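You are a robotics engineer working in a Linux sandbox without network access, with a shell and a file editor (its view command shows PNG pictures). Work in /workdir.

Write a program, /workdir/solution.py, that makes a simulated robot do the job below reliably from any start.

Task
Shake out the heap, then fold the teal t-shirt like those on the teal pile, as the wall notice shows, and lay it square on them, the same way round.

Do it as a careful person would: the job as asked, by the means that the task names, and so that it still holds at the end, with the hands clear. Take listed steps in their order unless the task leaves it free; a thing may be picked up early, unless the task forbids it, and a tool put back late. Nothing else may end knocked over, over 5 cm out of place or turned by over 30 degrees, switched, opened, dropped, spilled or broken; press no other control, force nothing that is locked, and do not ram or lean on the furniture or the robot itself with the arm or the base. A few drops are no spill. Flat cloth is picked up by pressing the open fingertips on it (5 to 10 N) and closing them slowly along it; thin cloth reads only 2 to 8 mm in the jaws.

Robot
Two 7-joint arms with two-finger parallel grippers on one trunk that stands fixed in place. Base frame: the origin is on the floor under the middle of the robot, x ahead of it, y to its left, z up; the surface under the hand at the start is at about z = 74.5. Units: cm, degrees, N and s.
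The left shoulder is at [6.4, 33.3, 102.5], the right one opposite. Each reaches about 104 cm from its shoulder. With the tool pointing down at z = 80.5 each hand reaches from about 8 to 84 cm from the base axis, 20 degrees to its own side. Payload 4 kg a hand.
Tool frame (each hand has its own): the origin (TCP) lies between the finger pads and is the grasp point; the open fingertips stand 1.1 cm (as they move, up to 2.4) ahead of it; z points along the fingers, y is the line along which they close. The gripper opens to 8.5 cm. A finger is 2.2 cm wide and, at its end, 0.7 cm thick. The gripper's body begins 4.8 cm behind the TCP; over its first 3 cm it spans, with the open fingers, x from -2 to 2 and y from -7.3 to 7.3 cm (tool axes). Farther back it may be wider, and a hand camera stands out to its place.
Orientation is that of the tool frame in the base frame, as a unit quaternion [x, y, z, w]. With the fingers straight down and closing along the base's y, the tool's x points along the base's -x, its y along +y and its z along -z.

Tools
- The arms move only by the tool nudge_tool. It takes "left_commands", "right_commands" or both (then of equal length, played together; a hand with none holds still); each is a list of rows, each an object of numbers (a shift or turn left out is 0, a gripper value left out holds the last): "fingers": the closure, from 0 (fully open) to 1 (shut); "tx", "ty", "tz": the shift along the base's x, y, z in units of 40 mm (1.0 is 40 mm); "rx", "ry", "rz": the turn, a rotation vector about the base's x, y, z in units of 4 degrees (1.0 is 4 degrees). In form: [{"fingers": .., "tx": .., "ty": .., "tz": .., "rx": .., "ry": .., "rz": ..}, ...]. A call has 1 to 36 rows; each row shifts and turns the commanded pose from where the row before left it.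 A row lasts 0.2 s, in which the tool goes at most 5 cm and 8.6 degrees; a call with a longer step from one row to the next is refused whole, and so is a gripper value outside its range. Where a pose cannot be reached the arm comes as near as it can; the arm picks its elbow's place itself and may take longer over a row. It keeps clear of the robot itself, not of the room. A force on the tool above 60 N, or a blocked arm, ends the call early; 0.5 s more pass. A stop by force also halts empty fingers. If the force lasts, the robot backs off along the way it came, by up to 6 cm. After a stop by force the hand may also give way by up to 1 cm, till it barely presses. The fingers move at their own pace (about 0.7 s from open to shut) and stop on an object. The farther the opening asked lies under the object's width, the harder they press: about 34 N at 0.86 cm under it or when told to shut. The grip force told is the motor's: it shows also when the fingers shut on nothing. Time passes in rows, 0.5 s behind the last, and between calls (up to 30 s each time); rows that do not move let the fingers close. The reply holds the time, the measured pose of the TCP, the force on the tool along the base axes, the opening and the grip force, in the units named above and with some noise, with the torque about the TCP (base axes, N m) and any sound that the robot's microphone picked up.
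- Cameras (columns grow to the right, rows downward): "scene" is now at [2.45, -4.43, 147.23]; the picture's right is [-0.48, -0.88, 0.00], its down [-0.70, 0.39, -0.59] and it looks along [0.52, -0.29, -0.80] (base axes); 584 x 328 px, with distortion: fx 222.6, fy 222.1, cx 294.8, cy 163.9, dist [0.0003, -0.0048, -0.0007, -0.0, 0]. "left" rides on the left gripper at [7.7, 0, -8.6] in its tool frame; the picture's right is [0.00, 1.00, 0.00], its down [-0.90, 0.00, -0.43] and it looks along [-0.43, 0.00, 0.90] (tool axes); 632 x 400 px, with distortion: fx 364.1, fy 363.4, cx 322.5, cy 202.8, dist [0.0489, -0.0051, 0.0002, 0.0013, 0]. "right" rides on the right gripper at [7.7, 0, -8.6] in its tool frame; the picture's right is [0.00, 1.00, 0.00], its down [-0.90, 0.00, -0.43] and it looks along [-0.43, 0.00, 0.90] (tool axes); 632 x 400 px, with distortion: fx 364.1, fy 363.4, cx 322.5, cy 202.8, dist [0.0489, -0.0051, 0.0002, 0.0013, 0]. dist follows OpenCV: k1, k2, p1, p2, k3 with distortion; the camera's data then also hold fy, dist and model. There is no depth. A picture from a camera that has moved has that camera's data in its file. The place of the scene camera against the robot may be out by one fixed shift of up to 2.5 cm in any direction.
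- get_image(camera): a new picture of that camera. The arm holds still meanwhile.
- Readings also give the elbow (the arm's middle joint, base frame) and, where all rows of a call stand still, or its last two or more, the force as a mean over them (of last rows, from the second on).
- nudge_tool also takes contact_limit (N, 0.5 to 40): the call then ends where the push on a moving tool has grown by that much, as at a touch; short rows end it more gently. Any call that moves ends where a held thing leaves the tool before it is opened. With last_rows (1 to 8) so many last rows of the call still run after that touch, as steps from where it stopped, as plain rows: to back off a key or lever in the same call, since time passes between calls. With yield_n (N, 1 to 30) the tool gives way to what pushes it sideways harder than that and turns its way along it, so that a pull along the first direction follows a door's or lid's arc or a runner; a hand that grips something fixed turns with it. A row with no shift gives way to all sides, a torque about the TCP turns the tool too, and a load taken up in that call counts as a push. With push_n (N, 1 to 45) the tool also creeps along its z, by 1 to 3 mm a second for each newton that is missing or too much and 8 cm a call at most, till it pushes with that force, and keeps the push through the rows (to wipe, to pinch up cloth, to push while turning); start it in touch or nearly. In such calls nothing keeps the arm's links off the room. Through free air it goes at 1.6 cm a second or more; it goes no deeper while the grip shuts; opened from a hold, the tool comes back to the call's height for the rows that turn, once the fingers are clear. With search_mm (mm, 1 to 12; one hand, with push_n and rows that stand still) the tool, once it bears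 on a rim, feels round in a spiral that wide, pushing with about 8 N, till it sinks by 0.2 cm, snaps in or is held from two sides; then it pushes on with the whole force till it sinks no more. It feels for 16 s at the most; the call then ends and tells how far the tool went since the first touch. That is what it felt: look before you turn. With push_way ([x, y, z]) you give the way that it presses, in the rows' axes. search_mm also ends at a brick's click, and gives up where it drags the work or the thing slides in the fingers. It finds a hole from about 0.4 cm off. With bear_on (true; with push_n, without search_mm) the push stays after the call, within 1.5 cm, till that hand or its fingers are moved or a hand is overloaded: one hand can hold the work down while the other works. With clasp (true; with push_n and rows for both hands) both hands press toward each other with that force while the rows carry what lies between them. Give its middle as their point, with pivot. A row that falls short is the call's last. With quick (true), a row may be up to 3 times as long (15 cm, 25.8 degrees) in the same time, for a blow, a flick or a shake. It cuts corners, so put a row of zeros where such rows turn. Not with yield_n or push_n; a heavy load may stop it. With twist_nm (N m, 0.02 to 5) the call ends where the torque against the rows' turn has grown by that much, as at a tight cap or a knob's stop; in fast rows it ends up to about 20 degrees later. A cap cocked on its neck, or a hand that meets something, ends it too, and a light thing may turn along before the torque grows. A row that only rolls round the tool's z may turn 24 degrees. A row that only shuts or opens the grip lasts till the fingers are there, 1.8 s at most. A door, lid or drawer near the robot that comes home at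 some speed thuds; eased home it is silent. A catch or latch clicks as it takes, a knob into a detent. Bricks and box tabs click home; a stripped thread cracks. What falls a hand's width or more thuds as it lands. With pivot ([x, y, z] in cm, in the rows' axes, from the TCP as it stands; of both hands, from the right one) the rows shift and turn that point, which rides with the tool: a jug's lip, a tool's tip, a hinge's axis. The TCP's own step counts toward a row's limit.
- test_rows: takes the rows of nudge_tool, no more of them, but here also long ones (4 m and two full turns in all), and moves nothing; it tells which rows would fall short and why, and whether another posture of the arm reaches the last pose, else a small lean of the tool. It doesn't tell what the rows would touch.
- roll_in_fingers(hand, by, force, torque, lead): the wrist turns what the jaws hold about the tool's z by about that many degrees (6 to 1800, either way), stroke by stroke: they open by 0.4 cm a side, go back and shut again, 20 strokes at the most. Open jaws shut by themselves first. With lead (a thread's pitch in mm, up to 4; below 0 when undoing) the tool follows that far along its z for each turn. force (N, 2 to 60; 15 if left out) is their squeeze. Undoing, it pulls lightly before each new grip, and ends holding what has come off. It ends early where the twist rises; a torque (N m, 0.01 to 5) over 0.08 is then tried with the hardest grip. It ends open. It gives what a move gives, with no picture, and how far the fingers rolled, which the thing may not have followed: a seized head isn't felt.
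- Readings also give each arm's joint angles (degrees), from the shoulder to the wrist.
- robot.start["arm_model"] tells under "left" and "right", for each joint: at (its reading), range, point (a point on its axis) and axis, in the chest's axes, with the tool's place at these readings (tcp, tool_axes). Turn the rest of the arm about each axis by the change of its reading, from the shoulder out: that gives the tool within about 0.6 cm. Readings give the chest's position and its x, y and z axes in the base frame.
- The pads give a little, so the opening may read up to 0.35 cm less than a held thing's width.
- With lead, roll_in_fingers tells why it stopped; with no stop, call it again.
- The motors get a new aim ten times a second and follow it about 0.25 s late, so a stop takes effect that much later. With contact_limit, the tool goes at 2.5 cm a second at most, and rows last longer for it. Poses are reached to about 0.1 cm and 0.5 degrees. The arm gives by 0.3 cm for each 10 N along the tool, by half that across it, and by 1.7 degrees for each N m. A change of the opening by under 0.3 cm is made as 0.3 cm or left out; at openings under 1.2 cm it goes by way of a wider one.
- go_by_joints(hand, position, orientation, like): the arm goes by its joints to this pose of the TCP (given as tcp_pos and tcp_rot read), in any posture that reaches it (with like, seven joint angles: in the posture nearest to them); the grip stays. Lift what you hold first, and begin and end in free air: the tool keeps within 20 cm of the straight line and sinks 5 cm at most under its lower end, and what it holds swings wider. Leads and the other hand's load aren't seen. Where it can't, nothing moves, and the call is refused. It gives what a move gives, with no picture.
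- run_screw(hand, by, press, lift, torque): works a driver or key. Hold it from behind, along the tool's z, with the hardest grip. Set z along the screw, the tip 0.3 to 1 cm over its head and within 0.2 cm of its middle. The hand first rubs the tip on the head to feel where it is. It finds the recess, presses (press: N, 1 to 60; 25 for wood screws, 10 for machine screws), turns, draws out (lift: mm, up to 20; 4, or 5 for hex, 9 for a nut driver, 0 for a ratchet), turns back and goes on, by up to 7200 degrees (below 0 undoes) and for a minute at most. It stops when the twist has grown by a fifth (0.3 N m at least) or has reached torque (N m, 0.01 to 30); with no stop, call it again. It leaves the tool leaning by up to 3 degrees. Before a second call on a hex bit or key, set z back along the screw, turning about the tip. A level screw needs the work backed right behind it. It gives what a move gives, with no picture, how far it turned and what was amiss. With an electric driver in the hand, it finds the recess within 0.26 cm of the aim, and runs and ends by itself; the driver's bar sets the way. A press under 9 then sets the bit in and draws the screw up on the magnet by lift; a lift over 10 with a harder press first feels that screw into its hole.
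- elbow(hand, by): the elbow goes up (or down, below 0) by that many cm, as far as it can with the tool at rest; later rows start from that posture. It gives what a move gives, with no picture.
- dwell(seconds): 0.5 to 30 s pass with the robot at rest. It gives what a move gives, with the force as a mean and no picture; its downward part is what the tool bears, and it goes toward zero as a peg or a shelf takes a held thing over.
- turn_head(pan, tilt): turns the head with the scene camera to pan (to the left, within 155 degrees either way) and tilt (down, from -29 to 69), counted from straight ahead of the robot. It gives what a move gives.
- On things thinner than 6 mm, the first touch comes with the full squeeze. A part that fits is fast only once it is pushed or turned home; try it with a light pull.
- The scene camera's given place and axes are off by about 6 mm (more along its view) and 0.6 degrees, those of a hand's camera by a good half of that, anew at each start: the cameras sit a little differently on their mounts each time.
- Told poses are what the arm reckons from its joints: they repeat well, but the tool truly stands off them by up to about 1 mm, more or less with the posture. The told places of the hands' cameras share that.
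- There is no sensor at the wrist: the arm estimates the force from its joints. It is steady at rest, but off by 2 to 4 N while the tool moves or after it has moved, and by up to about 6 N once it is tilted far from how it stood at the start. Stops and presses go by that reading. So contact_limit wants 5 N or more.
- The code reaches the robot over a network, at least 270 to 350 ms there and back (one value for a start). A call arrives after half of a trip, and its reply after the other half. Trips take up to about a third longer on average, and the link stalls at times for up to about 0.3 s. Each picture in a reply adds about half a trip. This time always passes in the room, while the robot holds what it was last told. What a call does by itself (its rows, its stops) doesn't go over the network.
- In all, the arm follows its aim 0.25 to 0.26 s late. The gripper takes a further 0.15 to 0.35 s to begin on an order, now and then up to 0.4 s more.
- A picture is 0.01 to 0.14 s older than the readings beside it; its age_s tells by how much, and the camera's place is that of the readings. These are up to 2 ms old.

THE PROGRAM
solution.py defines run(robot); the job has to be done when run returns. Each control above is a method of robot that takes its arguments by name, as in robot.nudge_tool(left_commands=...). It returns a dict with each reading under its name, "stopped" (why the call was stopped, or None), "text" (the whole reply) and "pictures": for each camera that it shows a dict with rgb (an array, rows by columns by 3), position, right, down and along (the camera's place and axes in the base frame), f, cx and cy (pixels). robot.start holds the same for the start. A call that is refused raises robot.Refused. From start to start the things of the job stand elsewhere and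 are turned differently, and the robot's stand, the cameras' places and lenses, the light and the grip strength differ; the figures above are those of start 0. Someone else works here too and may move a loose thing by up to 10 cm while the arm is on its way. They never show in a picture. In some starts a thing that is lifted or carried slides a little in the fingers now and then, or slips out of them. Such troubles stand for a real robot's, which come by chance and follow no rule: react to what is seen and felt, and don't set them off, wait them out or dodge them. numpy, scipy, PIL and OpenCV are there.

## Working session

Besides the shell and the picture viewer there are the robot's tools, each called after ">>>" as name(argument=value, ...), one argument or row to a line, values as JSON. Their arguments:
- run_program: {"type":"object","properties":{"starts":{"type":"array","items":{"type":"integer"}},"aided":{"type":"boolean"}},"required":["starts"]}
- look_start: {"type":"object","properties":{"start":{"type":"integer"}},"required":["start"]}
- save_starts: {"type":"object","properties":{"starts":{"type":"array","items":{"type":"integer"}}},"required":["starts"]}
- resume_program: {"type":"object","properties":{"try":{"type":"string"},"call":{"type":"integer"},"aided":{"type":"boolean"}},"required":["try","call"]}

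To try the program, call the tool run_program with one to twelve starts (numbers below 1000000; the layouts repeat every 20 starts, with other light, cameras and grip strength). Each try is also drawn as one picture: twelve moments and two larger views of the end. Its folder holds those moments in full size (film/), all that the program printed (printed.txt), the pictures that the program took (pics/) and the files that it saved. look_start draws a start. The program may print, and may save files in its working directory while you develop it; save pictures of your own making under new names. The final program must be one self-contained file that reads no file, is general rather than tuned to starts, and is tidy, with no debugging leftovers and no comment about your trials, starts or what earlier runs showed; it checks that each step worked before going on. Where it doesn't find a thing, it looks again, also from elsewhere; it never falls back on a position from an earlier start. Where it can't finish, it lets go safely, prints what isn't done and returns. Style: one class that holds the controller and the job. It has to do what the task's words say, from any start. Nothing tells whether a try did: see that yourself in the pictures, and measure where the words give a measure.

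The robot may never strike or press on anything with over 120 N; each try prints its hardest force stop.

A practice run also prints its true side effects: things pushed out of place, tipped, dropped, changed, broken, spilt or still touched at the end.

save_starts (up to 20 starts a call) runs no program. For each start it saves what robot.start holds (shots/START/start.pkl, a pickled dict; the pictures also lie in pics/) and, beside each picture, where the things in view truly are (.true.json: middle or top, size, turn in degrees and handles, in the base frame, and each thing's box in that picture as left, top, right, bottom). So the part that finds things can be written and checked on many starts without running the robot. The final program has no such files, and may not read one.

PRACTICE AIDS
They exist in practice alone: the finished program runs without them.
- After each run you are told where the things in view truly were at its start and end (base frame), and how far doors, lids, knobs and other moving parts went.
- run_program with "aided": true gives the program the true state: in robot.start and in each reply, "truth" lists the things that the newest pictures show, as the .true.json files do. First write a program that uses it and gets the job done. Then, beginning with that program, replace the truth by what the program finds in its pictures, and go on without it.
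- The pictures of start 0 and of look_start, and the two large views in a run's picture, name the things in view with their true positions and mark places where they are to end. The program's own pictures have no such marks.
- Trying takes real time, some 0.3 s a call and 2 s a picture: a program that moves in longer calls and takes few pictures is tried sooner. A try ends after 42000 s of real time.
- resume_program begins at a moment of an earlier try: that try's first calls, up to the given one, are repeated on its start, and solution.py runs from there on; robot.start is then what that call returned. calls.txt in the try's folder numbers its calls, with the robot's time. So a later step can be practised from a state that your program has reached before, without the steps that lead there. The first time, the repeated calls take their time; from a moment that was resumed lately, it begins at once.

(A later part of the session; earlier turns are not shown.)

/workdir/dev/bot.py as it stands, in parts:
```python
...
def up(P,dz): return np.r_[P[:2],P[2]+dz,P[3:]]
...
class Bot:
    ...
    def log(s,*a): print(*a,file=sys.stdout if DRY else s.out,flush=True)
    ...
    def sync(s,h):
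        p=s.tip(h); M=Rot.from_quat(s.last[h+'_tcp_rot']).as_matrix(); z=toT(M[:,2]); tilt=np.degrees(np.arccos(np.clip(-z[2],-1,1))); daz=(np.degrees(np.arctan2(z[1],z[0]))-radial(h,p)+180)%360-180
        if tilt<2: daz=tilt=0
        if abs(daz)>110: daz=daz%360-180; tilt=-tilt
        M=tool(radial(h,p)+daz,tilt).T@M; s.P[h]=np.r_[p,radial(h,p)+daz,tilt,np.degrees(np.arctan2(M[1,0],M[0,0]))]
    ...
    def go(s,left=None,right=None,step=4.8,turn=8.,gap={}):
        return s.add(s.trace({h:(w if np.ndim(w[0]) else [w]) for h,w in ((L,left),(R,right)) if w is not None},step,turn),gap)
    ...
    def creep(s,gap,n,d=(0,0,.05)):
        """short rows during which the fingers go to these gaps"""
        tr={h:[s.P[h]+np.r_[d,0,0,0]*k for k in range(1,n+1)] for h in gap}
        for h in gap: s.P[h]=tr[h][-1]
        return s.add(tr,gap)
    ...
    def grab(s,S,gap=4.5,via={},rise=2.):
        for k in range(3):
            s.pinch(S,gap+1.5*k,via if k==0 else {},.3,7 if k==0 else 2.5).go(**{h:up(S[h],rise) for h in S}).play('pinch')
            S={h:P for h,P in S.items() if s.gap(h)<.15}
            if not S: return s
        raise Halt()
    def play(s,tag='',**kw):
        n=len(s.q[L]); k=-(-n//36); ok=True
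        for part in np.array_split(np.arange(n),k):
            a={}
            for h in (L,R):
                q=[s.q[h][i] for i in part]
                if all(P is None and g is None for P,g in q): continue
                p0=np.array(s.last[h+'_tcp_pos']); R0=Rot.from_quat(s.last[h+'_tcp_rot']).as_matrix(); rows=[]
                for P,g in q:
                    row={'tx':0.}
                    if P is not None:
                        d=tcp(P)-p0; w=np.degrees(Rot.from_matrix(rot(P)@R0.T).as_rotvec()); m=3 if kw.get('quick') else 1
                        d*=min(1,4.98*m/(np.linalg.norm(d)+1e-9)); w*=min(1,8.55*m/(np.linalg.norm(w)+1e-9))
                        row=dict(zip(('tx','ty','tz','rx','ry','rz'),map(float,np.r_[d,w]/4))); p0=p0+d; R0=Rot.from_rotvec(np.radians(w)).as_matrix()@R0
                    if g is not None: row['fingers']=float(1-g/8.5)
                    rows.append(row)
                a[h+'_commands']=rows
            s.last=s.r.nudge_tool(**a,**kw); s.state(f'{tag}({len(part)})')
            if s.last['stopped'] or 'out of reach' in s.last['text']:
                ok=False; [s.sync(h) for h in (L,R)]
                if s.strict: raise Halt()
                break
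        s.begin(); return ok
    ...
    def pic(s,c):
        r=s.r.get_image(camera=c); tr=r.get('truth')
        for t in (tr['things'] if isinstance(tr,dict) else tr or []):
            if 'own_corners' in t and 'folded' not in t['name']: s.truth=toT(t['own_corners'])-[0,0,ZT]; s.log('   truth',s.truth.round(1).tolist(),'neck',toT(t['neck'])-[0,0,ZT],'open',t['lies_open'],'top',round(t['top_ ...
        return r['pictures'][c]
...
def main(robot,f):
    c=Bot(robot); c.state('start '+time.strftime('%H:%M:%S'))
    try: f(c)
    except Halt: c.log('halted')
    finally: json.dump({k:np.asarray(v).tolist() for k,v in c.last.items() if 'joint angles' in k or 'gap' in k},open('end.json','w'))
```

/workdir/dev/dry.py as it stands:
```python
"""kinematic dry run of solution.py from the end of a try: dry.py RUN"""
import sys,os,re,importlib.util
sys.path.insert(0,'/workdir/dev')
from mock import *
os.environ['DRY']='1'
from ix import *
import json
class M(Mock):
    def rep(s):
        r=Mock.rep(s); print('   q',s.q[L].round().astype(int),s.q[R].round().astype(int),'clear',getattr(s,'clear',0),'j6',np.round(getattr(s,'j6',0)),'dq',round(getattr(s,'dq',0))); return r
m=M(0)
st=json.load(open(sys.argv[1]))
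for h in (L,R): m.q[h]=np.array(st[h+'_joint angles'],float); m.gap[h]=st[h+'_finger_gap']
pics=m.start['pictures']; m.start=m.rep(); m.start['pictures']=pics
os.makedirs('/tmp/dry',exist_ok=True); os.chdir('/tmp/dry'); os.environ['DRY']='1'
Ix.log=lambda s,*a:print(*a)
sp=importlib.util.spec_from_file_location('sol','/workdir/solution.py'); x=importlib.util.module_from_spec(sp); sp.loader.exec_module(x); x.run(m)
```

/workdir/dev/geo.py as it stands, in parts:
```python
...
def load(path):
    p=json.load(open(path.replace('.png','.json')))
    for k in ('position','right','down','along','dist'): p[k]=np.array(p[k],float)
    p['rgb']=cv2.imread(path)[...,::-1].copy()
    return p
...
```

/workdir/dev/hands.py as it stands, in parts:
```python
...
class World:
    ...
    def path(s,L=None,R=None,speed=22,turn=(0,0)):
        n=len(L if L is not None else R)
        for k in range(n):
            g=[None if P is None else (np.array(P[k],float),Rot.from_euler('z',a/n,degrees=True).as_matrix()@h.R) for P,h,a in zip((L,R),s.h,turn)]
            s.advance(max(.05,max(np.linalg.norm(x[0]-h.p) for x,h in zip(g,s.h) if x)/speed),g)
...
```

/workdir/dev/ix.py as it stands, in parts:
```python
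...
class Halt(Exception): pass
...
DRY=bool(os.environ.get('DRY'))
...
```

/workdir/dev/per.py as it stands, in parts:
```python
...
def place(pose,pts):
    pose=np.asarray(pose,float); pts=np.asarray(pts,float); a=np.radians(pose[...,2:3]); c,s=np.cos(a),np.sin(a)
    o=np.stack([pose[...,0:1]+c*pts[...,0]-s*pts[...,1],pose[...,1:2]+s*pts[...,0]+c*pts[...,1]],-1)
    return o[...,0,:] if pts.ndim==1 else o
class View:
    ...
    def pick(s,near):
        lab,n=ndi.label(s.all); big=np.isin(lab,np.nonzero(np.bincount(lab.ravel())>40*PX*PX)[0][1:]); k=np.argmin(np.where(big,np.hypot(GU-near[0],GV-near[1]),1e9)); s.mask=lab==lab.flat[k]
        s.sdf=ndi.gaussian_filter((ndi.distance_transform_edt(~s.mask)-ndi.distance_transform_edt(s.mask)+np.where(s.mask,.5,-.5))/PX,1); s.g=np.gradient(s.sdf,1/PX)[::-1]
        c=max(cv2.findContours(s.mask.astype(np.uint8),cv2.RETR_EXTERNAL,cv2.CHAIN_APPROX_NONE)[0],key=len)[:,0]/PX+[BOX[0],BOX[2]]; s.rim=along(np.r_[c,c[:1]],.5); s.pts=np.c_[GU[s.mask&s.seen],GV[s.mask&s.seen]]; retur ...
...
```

View /workdir/dev/o2.png

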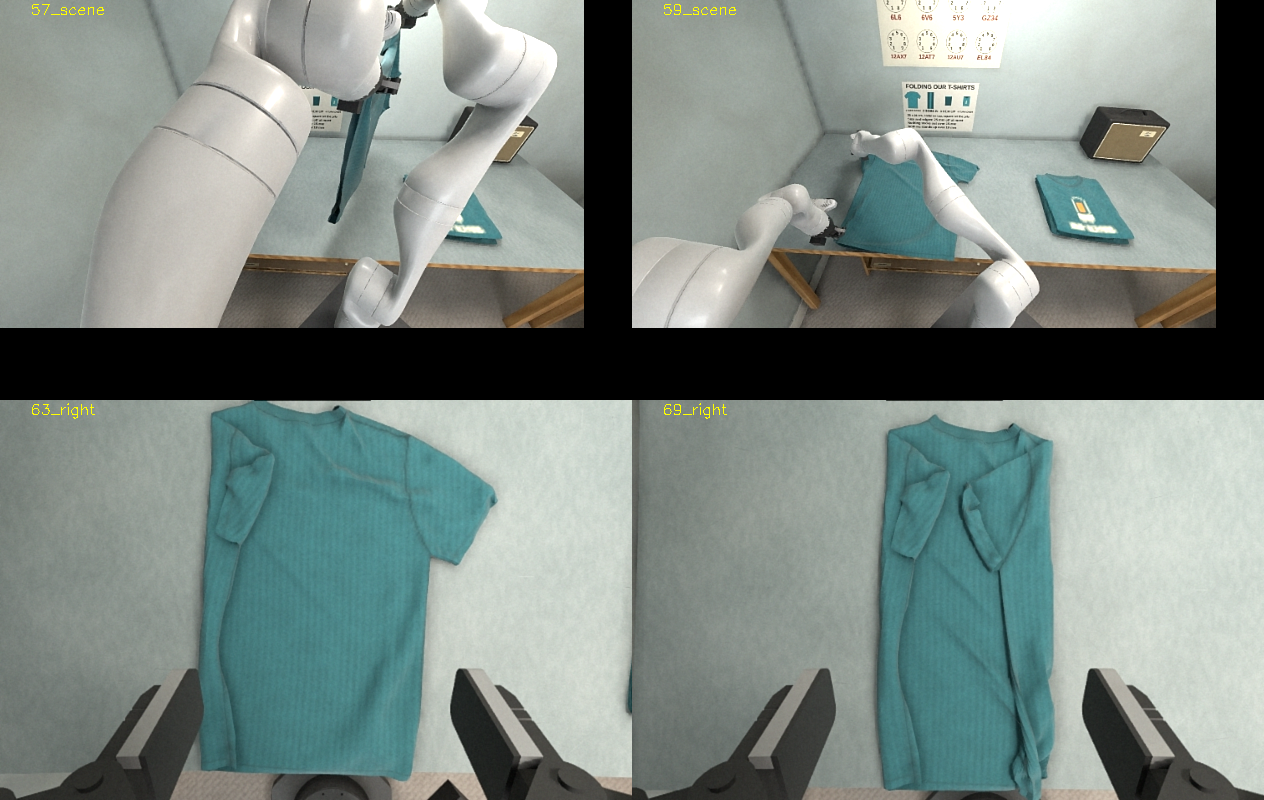

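View /workdir/dev/o.png

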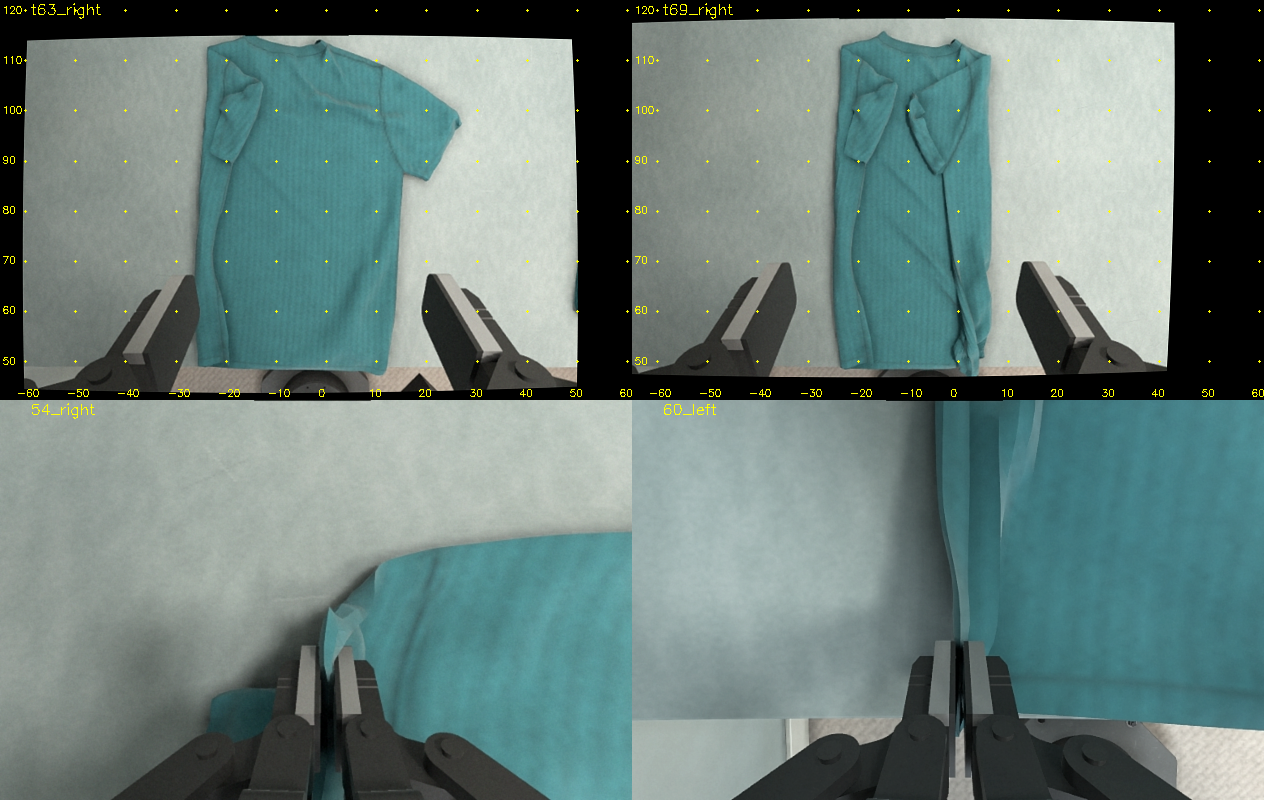

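```bash
cd /workdir
python3 - <<'E'
import json
t=json.load(open('/workdir/shots/0/pics/000_scene.true.json')) if __import__('os').path.exists('/workdir/shots/0/pics/000_scene.true.json') else None
for x in (t['things'] if isinstance(t,dict) else t): print(json.dumps(x)[:600])
E
cat dev/geo.py; grep -n "def tool" -A8 dev/kin.py; grep -n "def clearance" -A16 dev/kin.py; ls runs/003_start0/pics | head -30
```

```text
{"name": "teal t-shirt", "centre": [60.8, -42.1, 78.9], "corners": [[45.9, -47.7, 75.2], [63.5, -54.8, 75.5], [70.7, -41.2, 80.6], [59.5, -30.7, 74.8]], "top_z": 88.9, "own_corners": [[53.6, -36.0, 74.9], [62.9, -41.5, 74.7], [46.3, -45.3, 75.7], [60.2, -33.0, 74.6]], "lies_open": 0.12, "neck": [66.3, -52.1, 75.0], "box": [279, 96, 333, 151]}
import numpy as np, cv2, json, pickle
def load(path):
    p=json.load(open(path.replace('.png','.json')))
    for k in ('position','right','down','along','dist'): p[k]=np.array(p[k],float)
    p['rgb']=cv2.imread(path)[...,::-1].copy()
    return p
def K(p): return np.array([[p['f'],0,p['cx']],[0,p['fy'],p['cy']],[0,0,1.]])
def Rm(p): return np.array([p['right'],p['down'],p['along']])
def project(p,P):
    P=np.asarray(P,float); q=(P-p['position'])@Rm(p).T
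    z=np.maximum(q[...,2],1e-3); x=q[...,0]/z; y=q[...,1]/z
    k1,k2,p1,p2,k3=p['dist']; r2=np.minimum(x*x+y*y,4); g=1+k1*r2+k2*r2*r2+k3*r2**3
    return np.stack([p['f']*(x*g+2*p1*x*y+p2*(r2+2*x*x))+p['cx'],p['fy']*(y*g+p1*(r2+2*y*y)+2*p2*x*y)+p['cy']],-1)
def rays(p,uv):
    n=cv2.undistortPoints(np.asarray(uv,float).reshape(-1,1,2),K(p),p['dist']).reshape(-1,2)
    d=np.c_[n,np.ones(len(n))]@Rm(p); return d/np.linalg.norm(d,axis=1)[:,None]
def hit(p,uv,z):
    d=rays(p,uv); return p['position']+d*((z-p['position'][2])/d[:,2])[:,None]
def ortho(p,z,x0,x1,y0,y1,s=4):
    X,Y=np.meshgrid(np.arange(x1,x0,-1/s),np.arange(y1,y0,-1/s),indexing='ij')
    uv=project(p,np.stack([X,Y,0*X+z],-1)).astype(np.float32)
    return cv2.remap(p['rgb'],uv[...,0],uv[...,1],cv2.INTER_LINEAR)
9:def tool(az,tilt,roll=0):
10-    """fingers lean by tilt toward table azimuth az (0 = +u, 90 = +v); camera on top"""
11-    a,t=np.radians([az,tilt]); h=U*np.cos(a)+V*np.sin(a)
12-    R=frame(h*np.sin(t)-Z*np.cos(t),h*np.cos(t)+Z*np.sin(t))
13-    return R@Rot.from_rotvec([0,0,np.radians(roll)]).as_matrix()
14-def rod(a,t):
15-    K=np.array([[0,-a[2],a[1]],[a[2],0,-a[0]],[-a[1],a[0],0]]); return np.eye(3)+np.sin(t)*K+(1-np.cos(t))*K@K
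16-class Arm:
17-    def __init__(s,start,h):
41:def clearance(arms,ql,qr):
42-    a,b=links(arms['left'],ql),links(arms['right'],qr); d=np.linalg.norm(a[:,None]-b,axis=2); i,j=np.unravel_index(d.argmin(),d.shape)
43-    return round(float(d.min()),1),round(i/12,1),round(j/12,1)
000_left.json
000_left.png
000_right.json
000_right.png
000_scene.json
000_scene.png
003_right.json
003_right.png
006_right.json
006_right.png
009_right.json
009_right.png
011_scene.json
011_scene.png
013_scene.json
013_scene.png
015_scene.json
015_scene.png
017_scene.json
017_scene.png
019_scene.json
019_scene.png
```

```bash
cd /workdir; python3 - <<'E'
import json,glob,cv2,numpy as np
print(open(glob.glob('/workdir/shots/0/pics/*scene.true.json')[0]).read()[:1500])
print(open(glob.glob('/workdir/shots/0/pics/*right.true.json')[0]).read()[:1500])
ims=[cv2.imread(f'runs/003_start0/pics/{n}_right.png') for n in ('000','003','006','009')]
cv2.imwrite('dev/o.png',np.vstack([np.hstack(ims[:2]),np.hstack(ims[2:])]))
E
```

```text
{"time_s": 0.0, "things": [{"name": "teal t-shirt", "centre": [60.8, -42.1, 78.9], "corners": [[45.9, -47.7, 75.2], [63.5, -54.8, 75.5], [70.7, -41.2, 80.6], [59.5, -30.7, 74.8]], "top_z": 88.9, "own_corners": [[53.6, -36.0, 74.9], [62.9, -41.5, 74.7], [46.3, -45.3, 75.7], [60.2, -33.0, 74.6]], "lies_open": 0.12, "neck": [66.3, -52.1, 75.0], "box": [279, 96, 333, 151]}]}
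{"time_s": 0.0, "things": [{"name": "teal t-shirt", "centre": [60.8, -42.1, 78.9], "corners": [[45.9, -47.7, 75.2], [63.5, -54.8, 75.5], [70.7, -41.2, 80.6], [59.5, -30.7, 74.8]], "top_z": 88.9, "own_corners": [[53.6, -36.0, 74.9], [62.9, -41.5, 74.7], [46.3, -45.3, 75.7], [60.2, -33.0, 74.6]], "lies_open": 0.12, "neck": [66.3, -52.1, 75.0], "box": [370, 145, 596, 374]}]}
```

View /workdir/dev/o.png

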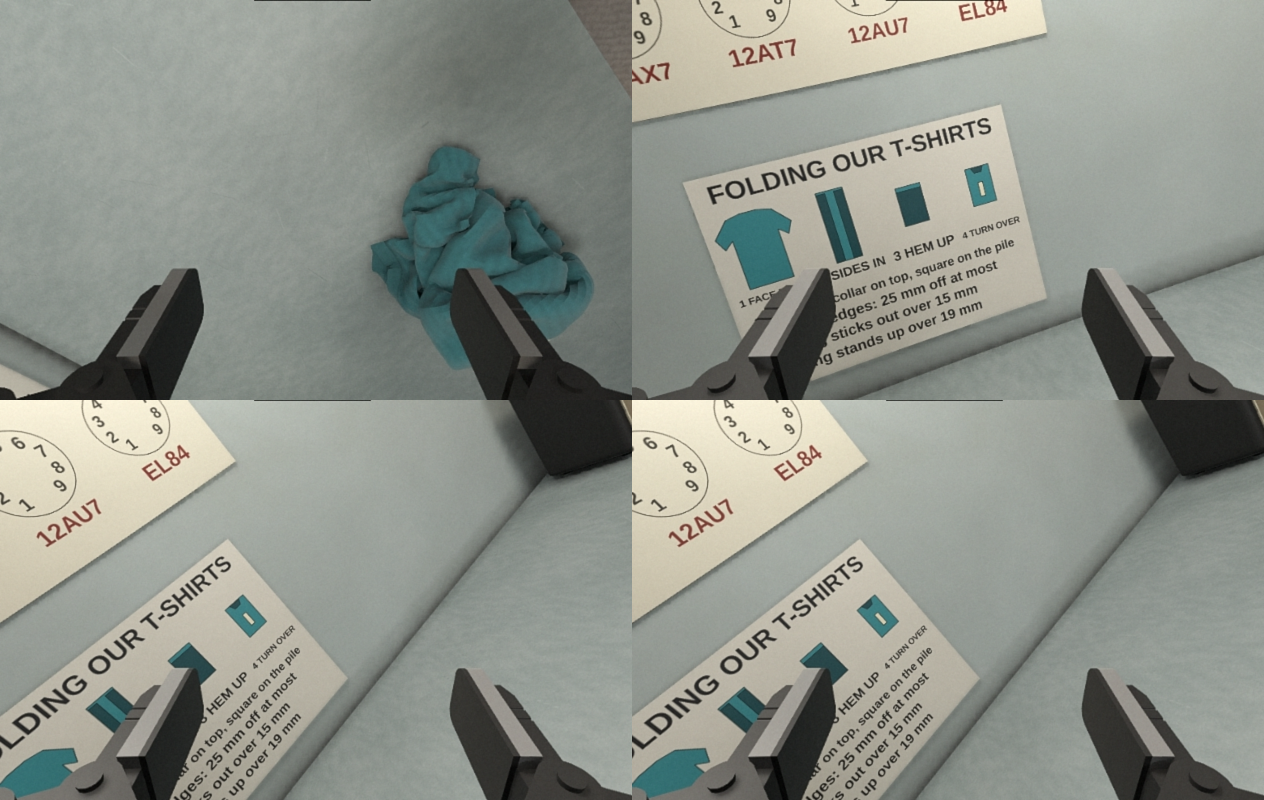

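```bash
cd /workdir; cp solution.py dev/exp019.py; cat > solution.py <<'E'
import sys; sys.path.insert(0,'/workdir/dev')
from bot import *
def look(c,u,via=[]): return via+[[u,70,50,90,20,0]]
def rect(c,near,z=1.2):
    p=c.pic(R)
    if DRY: return np.array([-9,67.,0]),29.5,37.
    v=View(p,ZT+z).pick(near); (x,y),(w,h),a=cv2.minAreaRect(v.rim.astype(np.float32))
    if abs((a+90)%180-90)>45: w,h,a=h,w,a-90
    F=np.array([x,y,(a+90)%180-90]); c.log('rect',F,round(w,1),round(h,1)); return F,w,h
def job(c):
    S={L:np.array([-22,51.8,.3,88,0,-92]),R:np.array([3,52,.3,125,0,-55])}
    c.grab(S,5.5,via={R:[[-3,60,25,120,10,-40]]},rise=2)
    c.go(left=[[-22,44,8],[-22,31,19]],right=[[3,44,8,140,0,-40],[3,31,19,160,0,-20]],step=4).play('pull'); c.pic('scene')
    top=c.neck[1]+1.8 if not DRY else 86.; x=min(top-10.5,77); c.log('top',top,x)
    c.go(left=[[-22,47,23,88,5],[-22,x-14,14,87,30],[-22,x,3.6,86,50]],right=[[3,47,23,135,0,-45],[3,x-14,14,115,0,-65],[3,x,3.2,110,0,-70]],step=3.5).play('fold'); c.pic('scene')
    c.creep({L:3,R:3.5},4,(0,.15,.15)).go(left=up(c.P[L],6)+[-1,.5,0,0,0,0],right=up(c.P[R],7)+[0,1,0,0,0,0])
    c.go(left=[[-30,60,16,88,35,-60],[-36,38,16,85,15,0]],right=look(c,-9,[[-2,73,28,100,10,-40]]),gap={R:8.5}).play('off'); F,w,h=rect(c,(-9,67)); c.pic('scene')
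    q=place(F,np.array([w/2-2.2,1.])); P=np.r_[q,1.2-1.3,110,0,110-180-F[2]]
    c.go(right=[up(P,20)+[-5,0,0,-10,8,30],up(P,6),up(P,1.2)]).play('over')
    c.go(right=up(P,-.9),step=.5).play('touch',contact_limit=6); 
def run(robot): main(robot,job)
E
python3 - <<'E'
s=open('/workdir/dev/bot.py').read()
s=s.replace("s.truth=toT(t['own_corners'])-[0,0,ZT];","s.truth=toT(t['own_corners'])-[0,0,ZT]; s.neck=toT(t['neck']);")
s=s.replace("                if s.strict: raise Halt()","                if s.strict and 'contact_limit' not in kw: raise Halt()")
open('/workdir/dev/bot.py','w').write(s)
s=open('/workdir/solution.py').read()
s=s.replace("contact_limit=6); \n","""contact_limit=6); c.log(c.last['text'][-400:]); c.sync(R)
    c.go(right=c.P[R]+[4,0,0,0,0,0],step=1).go(right=c.P[R]+[12,0,0,0,0,0],step=2.5).play('slide',push_n=7); c.sync(R); c.pic('scene')
    c.go(right=look(c,5,[up(c.P[R],8)])).play('look'); rect(c,(5,67))
""")
open('/workdir/solution.py','w').write(s)
E
python3 dev/dry.py runs/019_start0/end.json
```

```text
   q [ 60  34  37  90 -32  51  38] [ -9  28 -14  28  27 102 -36] clear 0 j6 0 dq 0
[0.0|0] start 13:52:53 L[-33.9  38.1  16. ] F[0 0 0] g3.48 q60,34,37,90,-32,51,38 R[-11.1  77.6  52.9] F[0 0 0] g8.52 q-9,28,-14,28,27,102,-36
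   q [ 60  77  51  30 -50  84 -82] [-22  33 -13 135  30  14  27] clear (24.8, 1.8, 1.9, 23) j6 [14. 94.] dq 16
[5.7|0] down(24) L[-22.   51.8  -0.4] F[0 0 0] g5.50 q60,77,51,30,-50,84,-82 R[ 3.  52.  -0.4] F[0 0 0] g5.50 q-22,33,-13,135,30,14,27
   q [ 59  75  52  28 -49  86 -82] [-27  29 -19 134  26  21  30] clear (24.8, 1.8, 1.9, 0) j6 [15. 86.] dq 6
[7.8|0] pinch(6) L[-22.   51.8   2.3] F[0 0 0] g0.40 q59,75,52,28,-49,86,-82 R[ 3.  52.   2.3] F[0 0 0] g0.40 q-27,29,-19,134,26,21,30
   q [ 85  41  62  83 -36  78 -66] [-25 -20 -39 135 -14  62  39] clear (23.2, 1.7, 1.9, 5) j6 [23. 82.] dq 15
[10.1|1] pull(7) L[-22.  31.  19.] F[0 0 0] g0.40 q85,41,62,83,-36,78,-66 R[ 3. 31. 19.] F[0 0 0] g0.40 q-25,-20,-39,135,-14,62,39
top 86.0 75.5
   q [ 60  79  41  41 -74  25 -53] [-36  44 -15  92  14  46  60] clear (23.6, 1.7, 1.9, 0) j6 [25. 93.] dq 10
[14.5|1] fold(15) L[-22.   75.5   3.6] F[0 0 0] g0.40 q60,79,41,41,-74,25,-53 R[ 3.  75.5  3.2] F[0 0 0] g0.40 q-36,44,-15,92,14,46,60
   q [ 58  35  39  89 -35  52  42] [ -4  19  -2  46  14 100 -38] clear (26.1, 2.9, 2.9, 0) j6 [ 26. 100.] dq 10
[19.9|1] off(20) L[-36.  38.  16.] F[0 0 0] g3.00 q58,35,39,89,-35,52,42 R[-9. 70. 50.] F[0 0 0] g8.50 q-4,19,-2,46,14,100,-38
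   q [ 58  35  39  89 -35  52  42] [-34  40 -14 108  16  34  54] clear (46.6, 2.9, 2.9, 5) j6 [34. 92.] dq 12
[24.4|1] over(13) L[-36.  38.  16.] F[0 0 0] g3.00 q58,35,39,89,-35,52,42 R[ 3.6 68.   1.1] F[0 0 0] g8.50 q-34,40,-14,108,16,34,54
   q [ 58  35  39  89 -35  52  42] [-33  42 -13 109  17  31  54] clear (51.0, 2.9, 2.3, 1) j6 [31. 33.] dq 1
[26.3|1] touch(5) L[-36.  38.  16.] F[0 0 0] g3.00 q58,35,39,89,-35,52,42 R[ 3.6 68.  -1. ] F[0 0 0] g8.50 q-33,42,-13,109,17,31,54

   q [ 58  35  39  89 -35  52  42] [-56  41 -15 114  21  28  71] clear (51.6, 2.9, 2.3, 0) j6 [28. 31.] dq 4
[29.2|1] slide(10) L[-36.  38.  16.] F[0 0 0] g3.00 q58,35,39,89,-35,52,42 R[19.6 68.  -1. ] F[0 0 0] g8.50 q-56,41,-15,114,21,28,71
   q [ 58  35  39  89 -35  52  42] [-35   7 -18  61  11  94 -25] clear (49.4, 1.1, 0.7, 10) j6 [35. 94.] dq 9
[33.4|1] look(14) L[-36.  38.  16.] F[0 0 0] g3.00 q58,35,39,89,-35,52,42 R[ 5. 70. 50.] F[0 0 0] g8.50 q-35,7,-18,61,11,94,-25
```

>>> resume_program(
  try="019_start0",
  call=48,
  aided=true,
)

```text
start 0: the program ran to its end; ended at 188 s after 15 calls; force stops 0; side effects: none; picture: runs/020_start0/film.png
truly, at the start (base frame, cm): teal t-shirt middle [60.8, -42.1, 78.9], its own corners (two of the hem, then the upper outer ends) [[53.6, -36.0, 74.9], [62.9, -41.5, 74.7], [46.3, -45.3, 75.7], [60.2, -33.0, 74.6]], the middle of its top edge [66.3, -52.1, 75.0], 12% lying open
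truly, at the end (base frame, cm): teal t-shirt middle [44.5, -51.8, 75.8], its own corners (two of the hem, then the upper outer ends) [[39.1, -65.5, 77.8], [61.3, -55.4, 77.7], [54.2, -51.6, 75.7], [48.0, -56.8, 76.8]], the middle of its top edge [55.3, -66.0, 74.8], 31% lying open
```

```bash
cd /workdir/dev; python3 tv.py 020
```

```text
[150.2|0] start 14:19:08 L[-33.9  38.1  16. ] F[-1  0  0] g3.48 q60,34,37,90,-32,51,38 R[-11.   77.6  52.9] F[-2  1  2] g8.52 q-9,28,-14,28,27,102,-36
[156.5|39] down(24) L[-22.   51.9  -0.1] F[ 1 -1  6] g5.59 q60,77,53,31,-52,84,-81 R[ 2.8 52.1 -0.1] F[ 1  2 12] g5.69 q-22,32,-13,135,30,14,26
[160.2|158] pinch(6) L[-22.   51.7   2. ] F[1 1 0] g0.60 q59,76,53,28,-51,87,-82 R[ 3.  51.7  2. ] F[2 0 1] g0.53 q-27,30,-19,133,26,21,30
[162.8|242] pull(7) L[-22.   31.   18.9] F[0 1 0] g0.60 q86,41,64,84,-37,78,-65 R[ 3.1 31.  19. ] F[0 2 0] g0.48 q-22,-19,-38,135,-13,61,37
   truth [[3.4, 29.8, 18.0], [-18.8, 30.3, 21.9], [-16.9, 71.8, 1.5], [-8.7, 71.1, 2.7]] neck [-7.8 83.7  0.2] open 0.49 top 22.1
top 85.521824 75.021824
[167.5|394] fold(15) L[-22.   75.1   3.7] F[-1  1  2] g0.53 q60,78,42,42,-77,25,-51 R[ 3.  75.1  3.2] F[ 0 -1  1] g0.48 q-35,43,-13,93,13,45,60
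   truth [[3.1, 73.8, 2.5], [-19.1, 72.8, 5.6], [-16.8, 74.6, 1.0], [-9.4, 73.6, 2.4]] neck [-7.6 85.7  0.5] open 0.31 top 6.3
[173.1|499] off(20) L[-36.  38.  16.] F[0 0 1] g3.04 q58,35,39,90,-35,52,43 R[-9. 70. 50.] F[-2  0  0] g8.52 q-2,18,1,46,14,100,-38
   truth [[3.2, 73.5, 3.3], [-19.1, 82.0, 3.6], [-16.8, 74.6, 1.1], [-9.3, 73.6, 2.4]] neck [-7.6 85.7  0.5] open 0.31 top 5.6
rect [-8.9 69.3 -6.6] 31.9 35.8
   truth [[3.2, 73.5, 3.3], [-19.1, 82.0, 3.6], [-16.8, 74.6, 1.1], [-9.3, 73.6, 2.4]] neck [-7.6 85.7  0.5] open 0.31 top 5.6
[177.9|522] over(13) L[-36.  38.  16.] F[0 1 0] g3.04 q59,35,40,89,-36,53,43 R[ 4.9 68.6  1.1] F[1 1 1] g8.52 q-34,40,-12,108,14,35,52
[180.0|581] touch(5) L[-36.  38.  16.] F[0 1 0] g3.04 q59,36,40,89,-36,53,43 R[ 4.9 68.8 -0.4] F[1 0 4] g8.52 q-34,41,-11,108,15,32,51
   ! stopped in row 5 (right hand): the force on the tool changed by as much as was asked; the commanded pose now lies on the row's line, as far along as the tool got
.79, 134.09]
right joints allow a turn about the tool's z of: [300.0, -170.0]
chest position: [-0.0, 0.01, 102.49]
chest axes: [[1.0, 0.0, 0.0001], [0.0, 1.0, -0.0001], [-0.0001, 0.0001, 1.0]]
head pan, tilt: [-41.9, 38.0]
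stops so far: 1
stopped in row 5 (right hand): the force on the tool changed by as much as was asked; the commanded pose now lies on the row's line, as far along as the tool got
[182.9|672] slide(10) L[-36.  38.  16.] F[0 1 0] g3.04 q59,36,40,89,-36,53,43 R[20.7 68.9 -0.6] F[-3  0  7] g8.60 q-58,41,-14,112,18,29,70
   truth [[19.2, 73.5, 2.3], [-4.2, 82.5, 3.2], [-1.8, 74.8, 1.2], [6.4, 74.1, 2.3]] neck [ 7.6 85.8  0.3] open 0.31 top 5.5
[186.9|747] look(13) L[-36.  38.  16.] F[0 1 0] g3.04 q59,35,40,90,-36,53,43 R[ 5.2 69.9 49.7] F[0 1 1] g8.52 q-32,7,-13,62,10,94,-24
   truth [[18.7, 74.0, 3.3], [-4.2, 82.5, 3.2], [-1.8, 74.8, 1.2], [6.2, 74.1, 2.3]] neck [ 7.6 85.8  0.3] open 0.31 top 5.4
rect [ 6.2 69.5 -6.6] 32.1 35.9

63 187.3 s get_image
['072_scene', '077_scene', '079_scene', '081_right', '082_scene', '086_scene', '088_right']
```

```bash
cd /workdir/dev; q=1 box=-45,45,40,97 z=75.7 python3 tv.py 020 77 79 t81 t88 81 86
```

```text
63 187.3 s get_image
['072_scene', '077_scene', '079_scene', '081_right', '082_scene', '086_scene', '088_right']
```

View /workdir/dev/o.png

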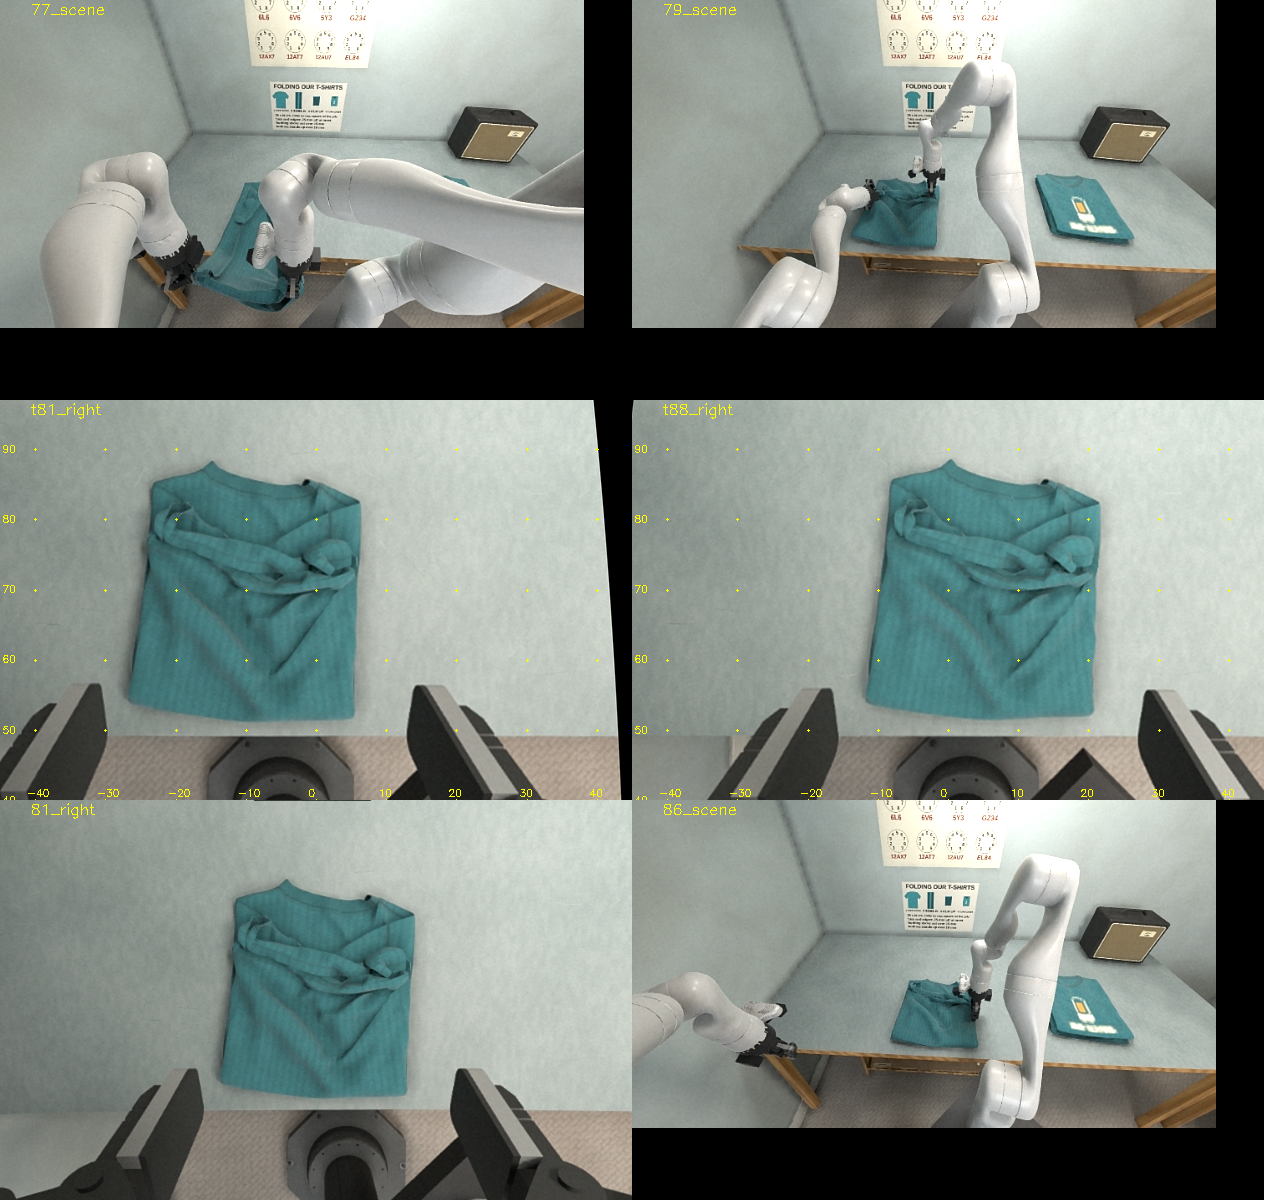

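```bash
cd /workdir
ls runs/0{09,10,11,12,13,14,15,16,17}_start0/pics | grep -v json | tr '\n' ' '; python3 - <<'E'
import cv2,numpy as np
def z(f,x0,x1,y0,y1,s):
    im=cv2.imread(f)[y0:y1,x0:x1].astype(np.float32); g=im[...,1]; lo,hi=np.percentile(g,[2,99]); im=np.clip((im-lo*.6)/(hi-lo*.6)*255,0,255).astype(np.uint8)
    return cv2.resize(im,(632,500),interpolation=cv2.INTER_CUBIC)
a=z('runs/018_start0/pics/051_left.png',230,632,0,330,2); b=z('runs/019_start0/pics/054_right.png',200,500,120,360,2); c=z('runs/019_start0/pics/060_left.png',250,550,0,330,2); d=z('runs/020_start0/pics/081_right.png',210,430,70,245,2)
cv2.imwrite('dev/o.png',np.vstack([np.hstack([a,b]),np.hstack([c,d])]))
E
```

```text
runs/009_start0/pics: 019_scene.png 021_left.png  runs/010_start0/pics: 022_left.png 025_left.png 028_scene.png 033_right.png 034_scene.png  runs/011_start0/pics: 037_right.png 040_scene.png 043_right.png  runs/012_start0/pics: 038_right.png 041_scene.png 045_right.png  runs/013_start0/pics: 049_right.png 052_scene.png 056_right.png 057_scene.png  runs/014_start0/pics: 061_scene.png 063_right.png 064_scene.png 067_right.png 071_right.png 074_right.png 075_scene.png  runs/015_start0/pics: 024_left.png 026_scene.png 030_right.png  runs/017_start0/pics: 033_right.png 036_right.png 039_scene.png 042_scene.png 043_left.png 044_right.png 047_right.png 048_scene.png ls: cannot access 'runs/016_start0/pics': No such file or directory
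```

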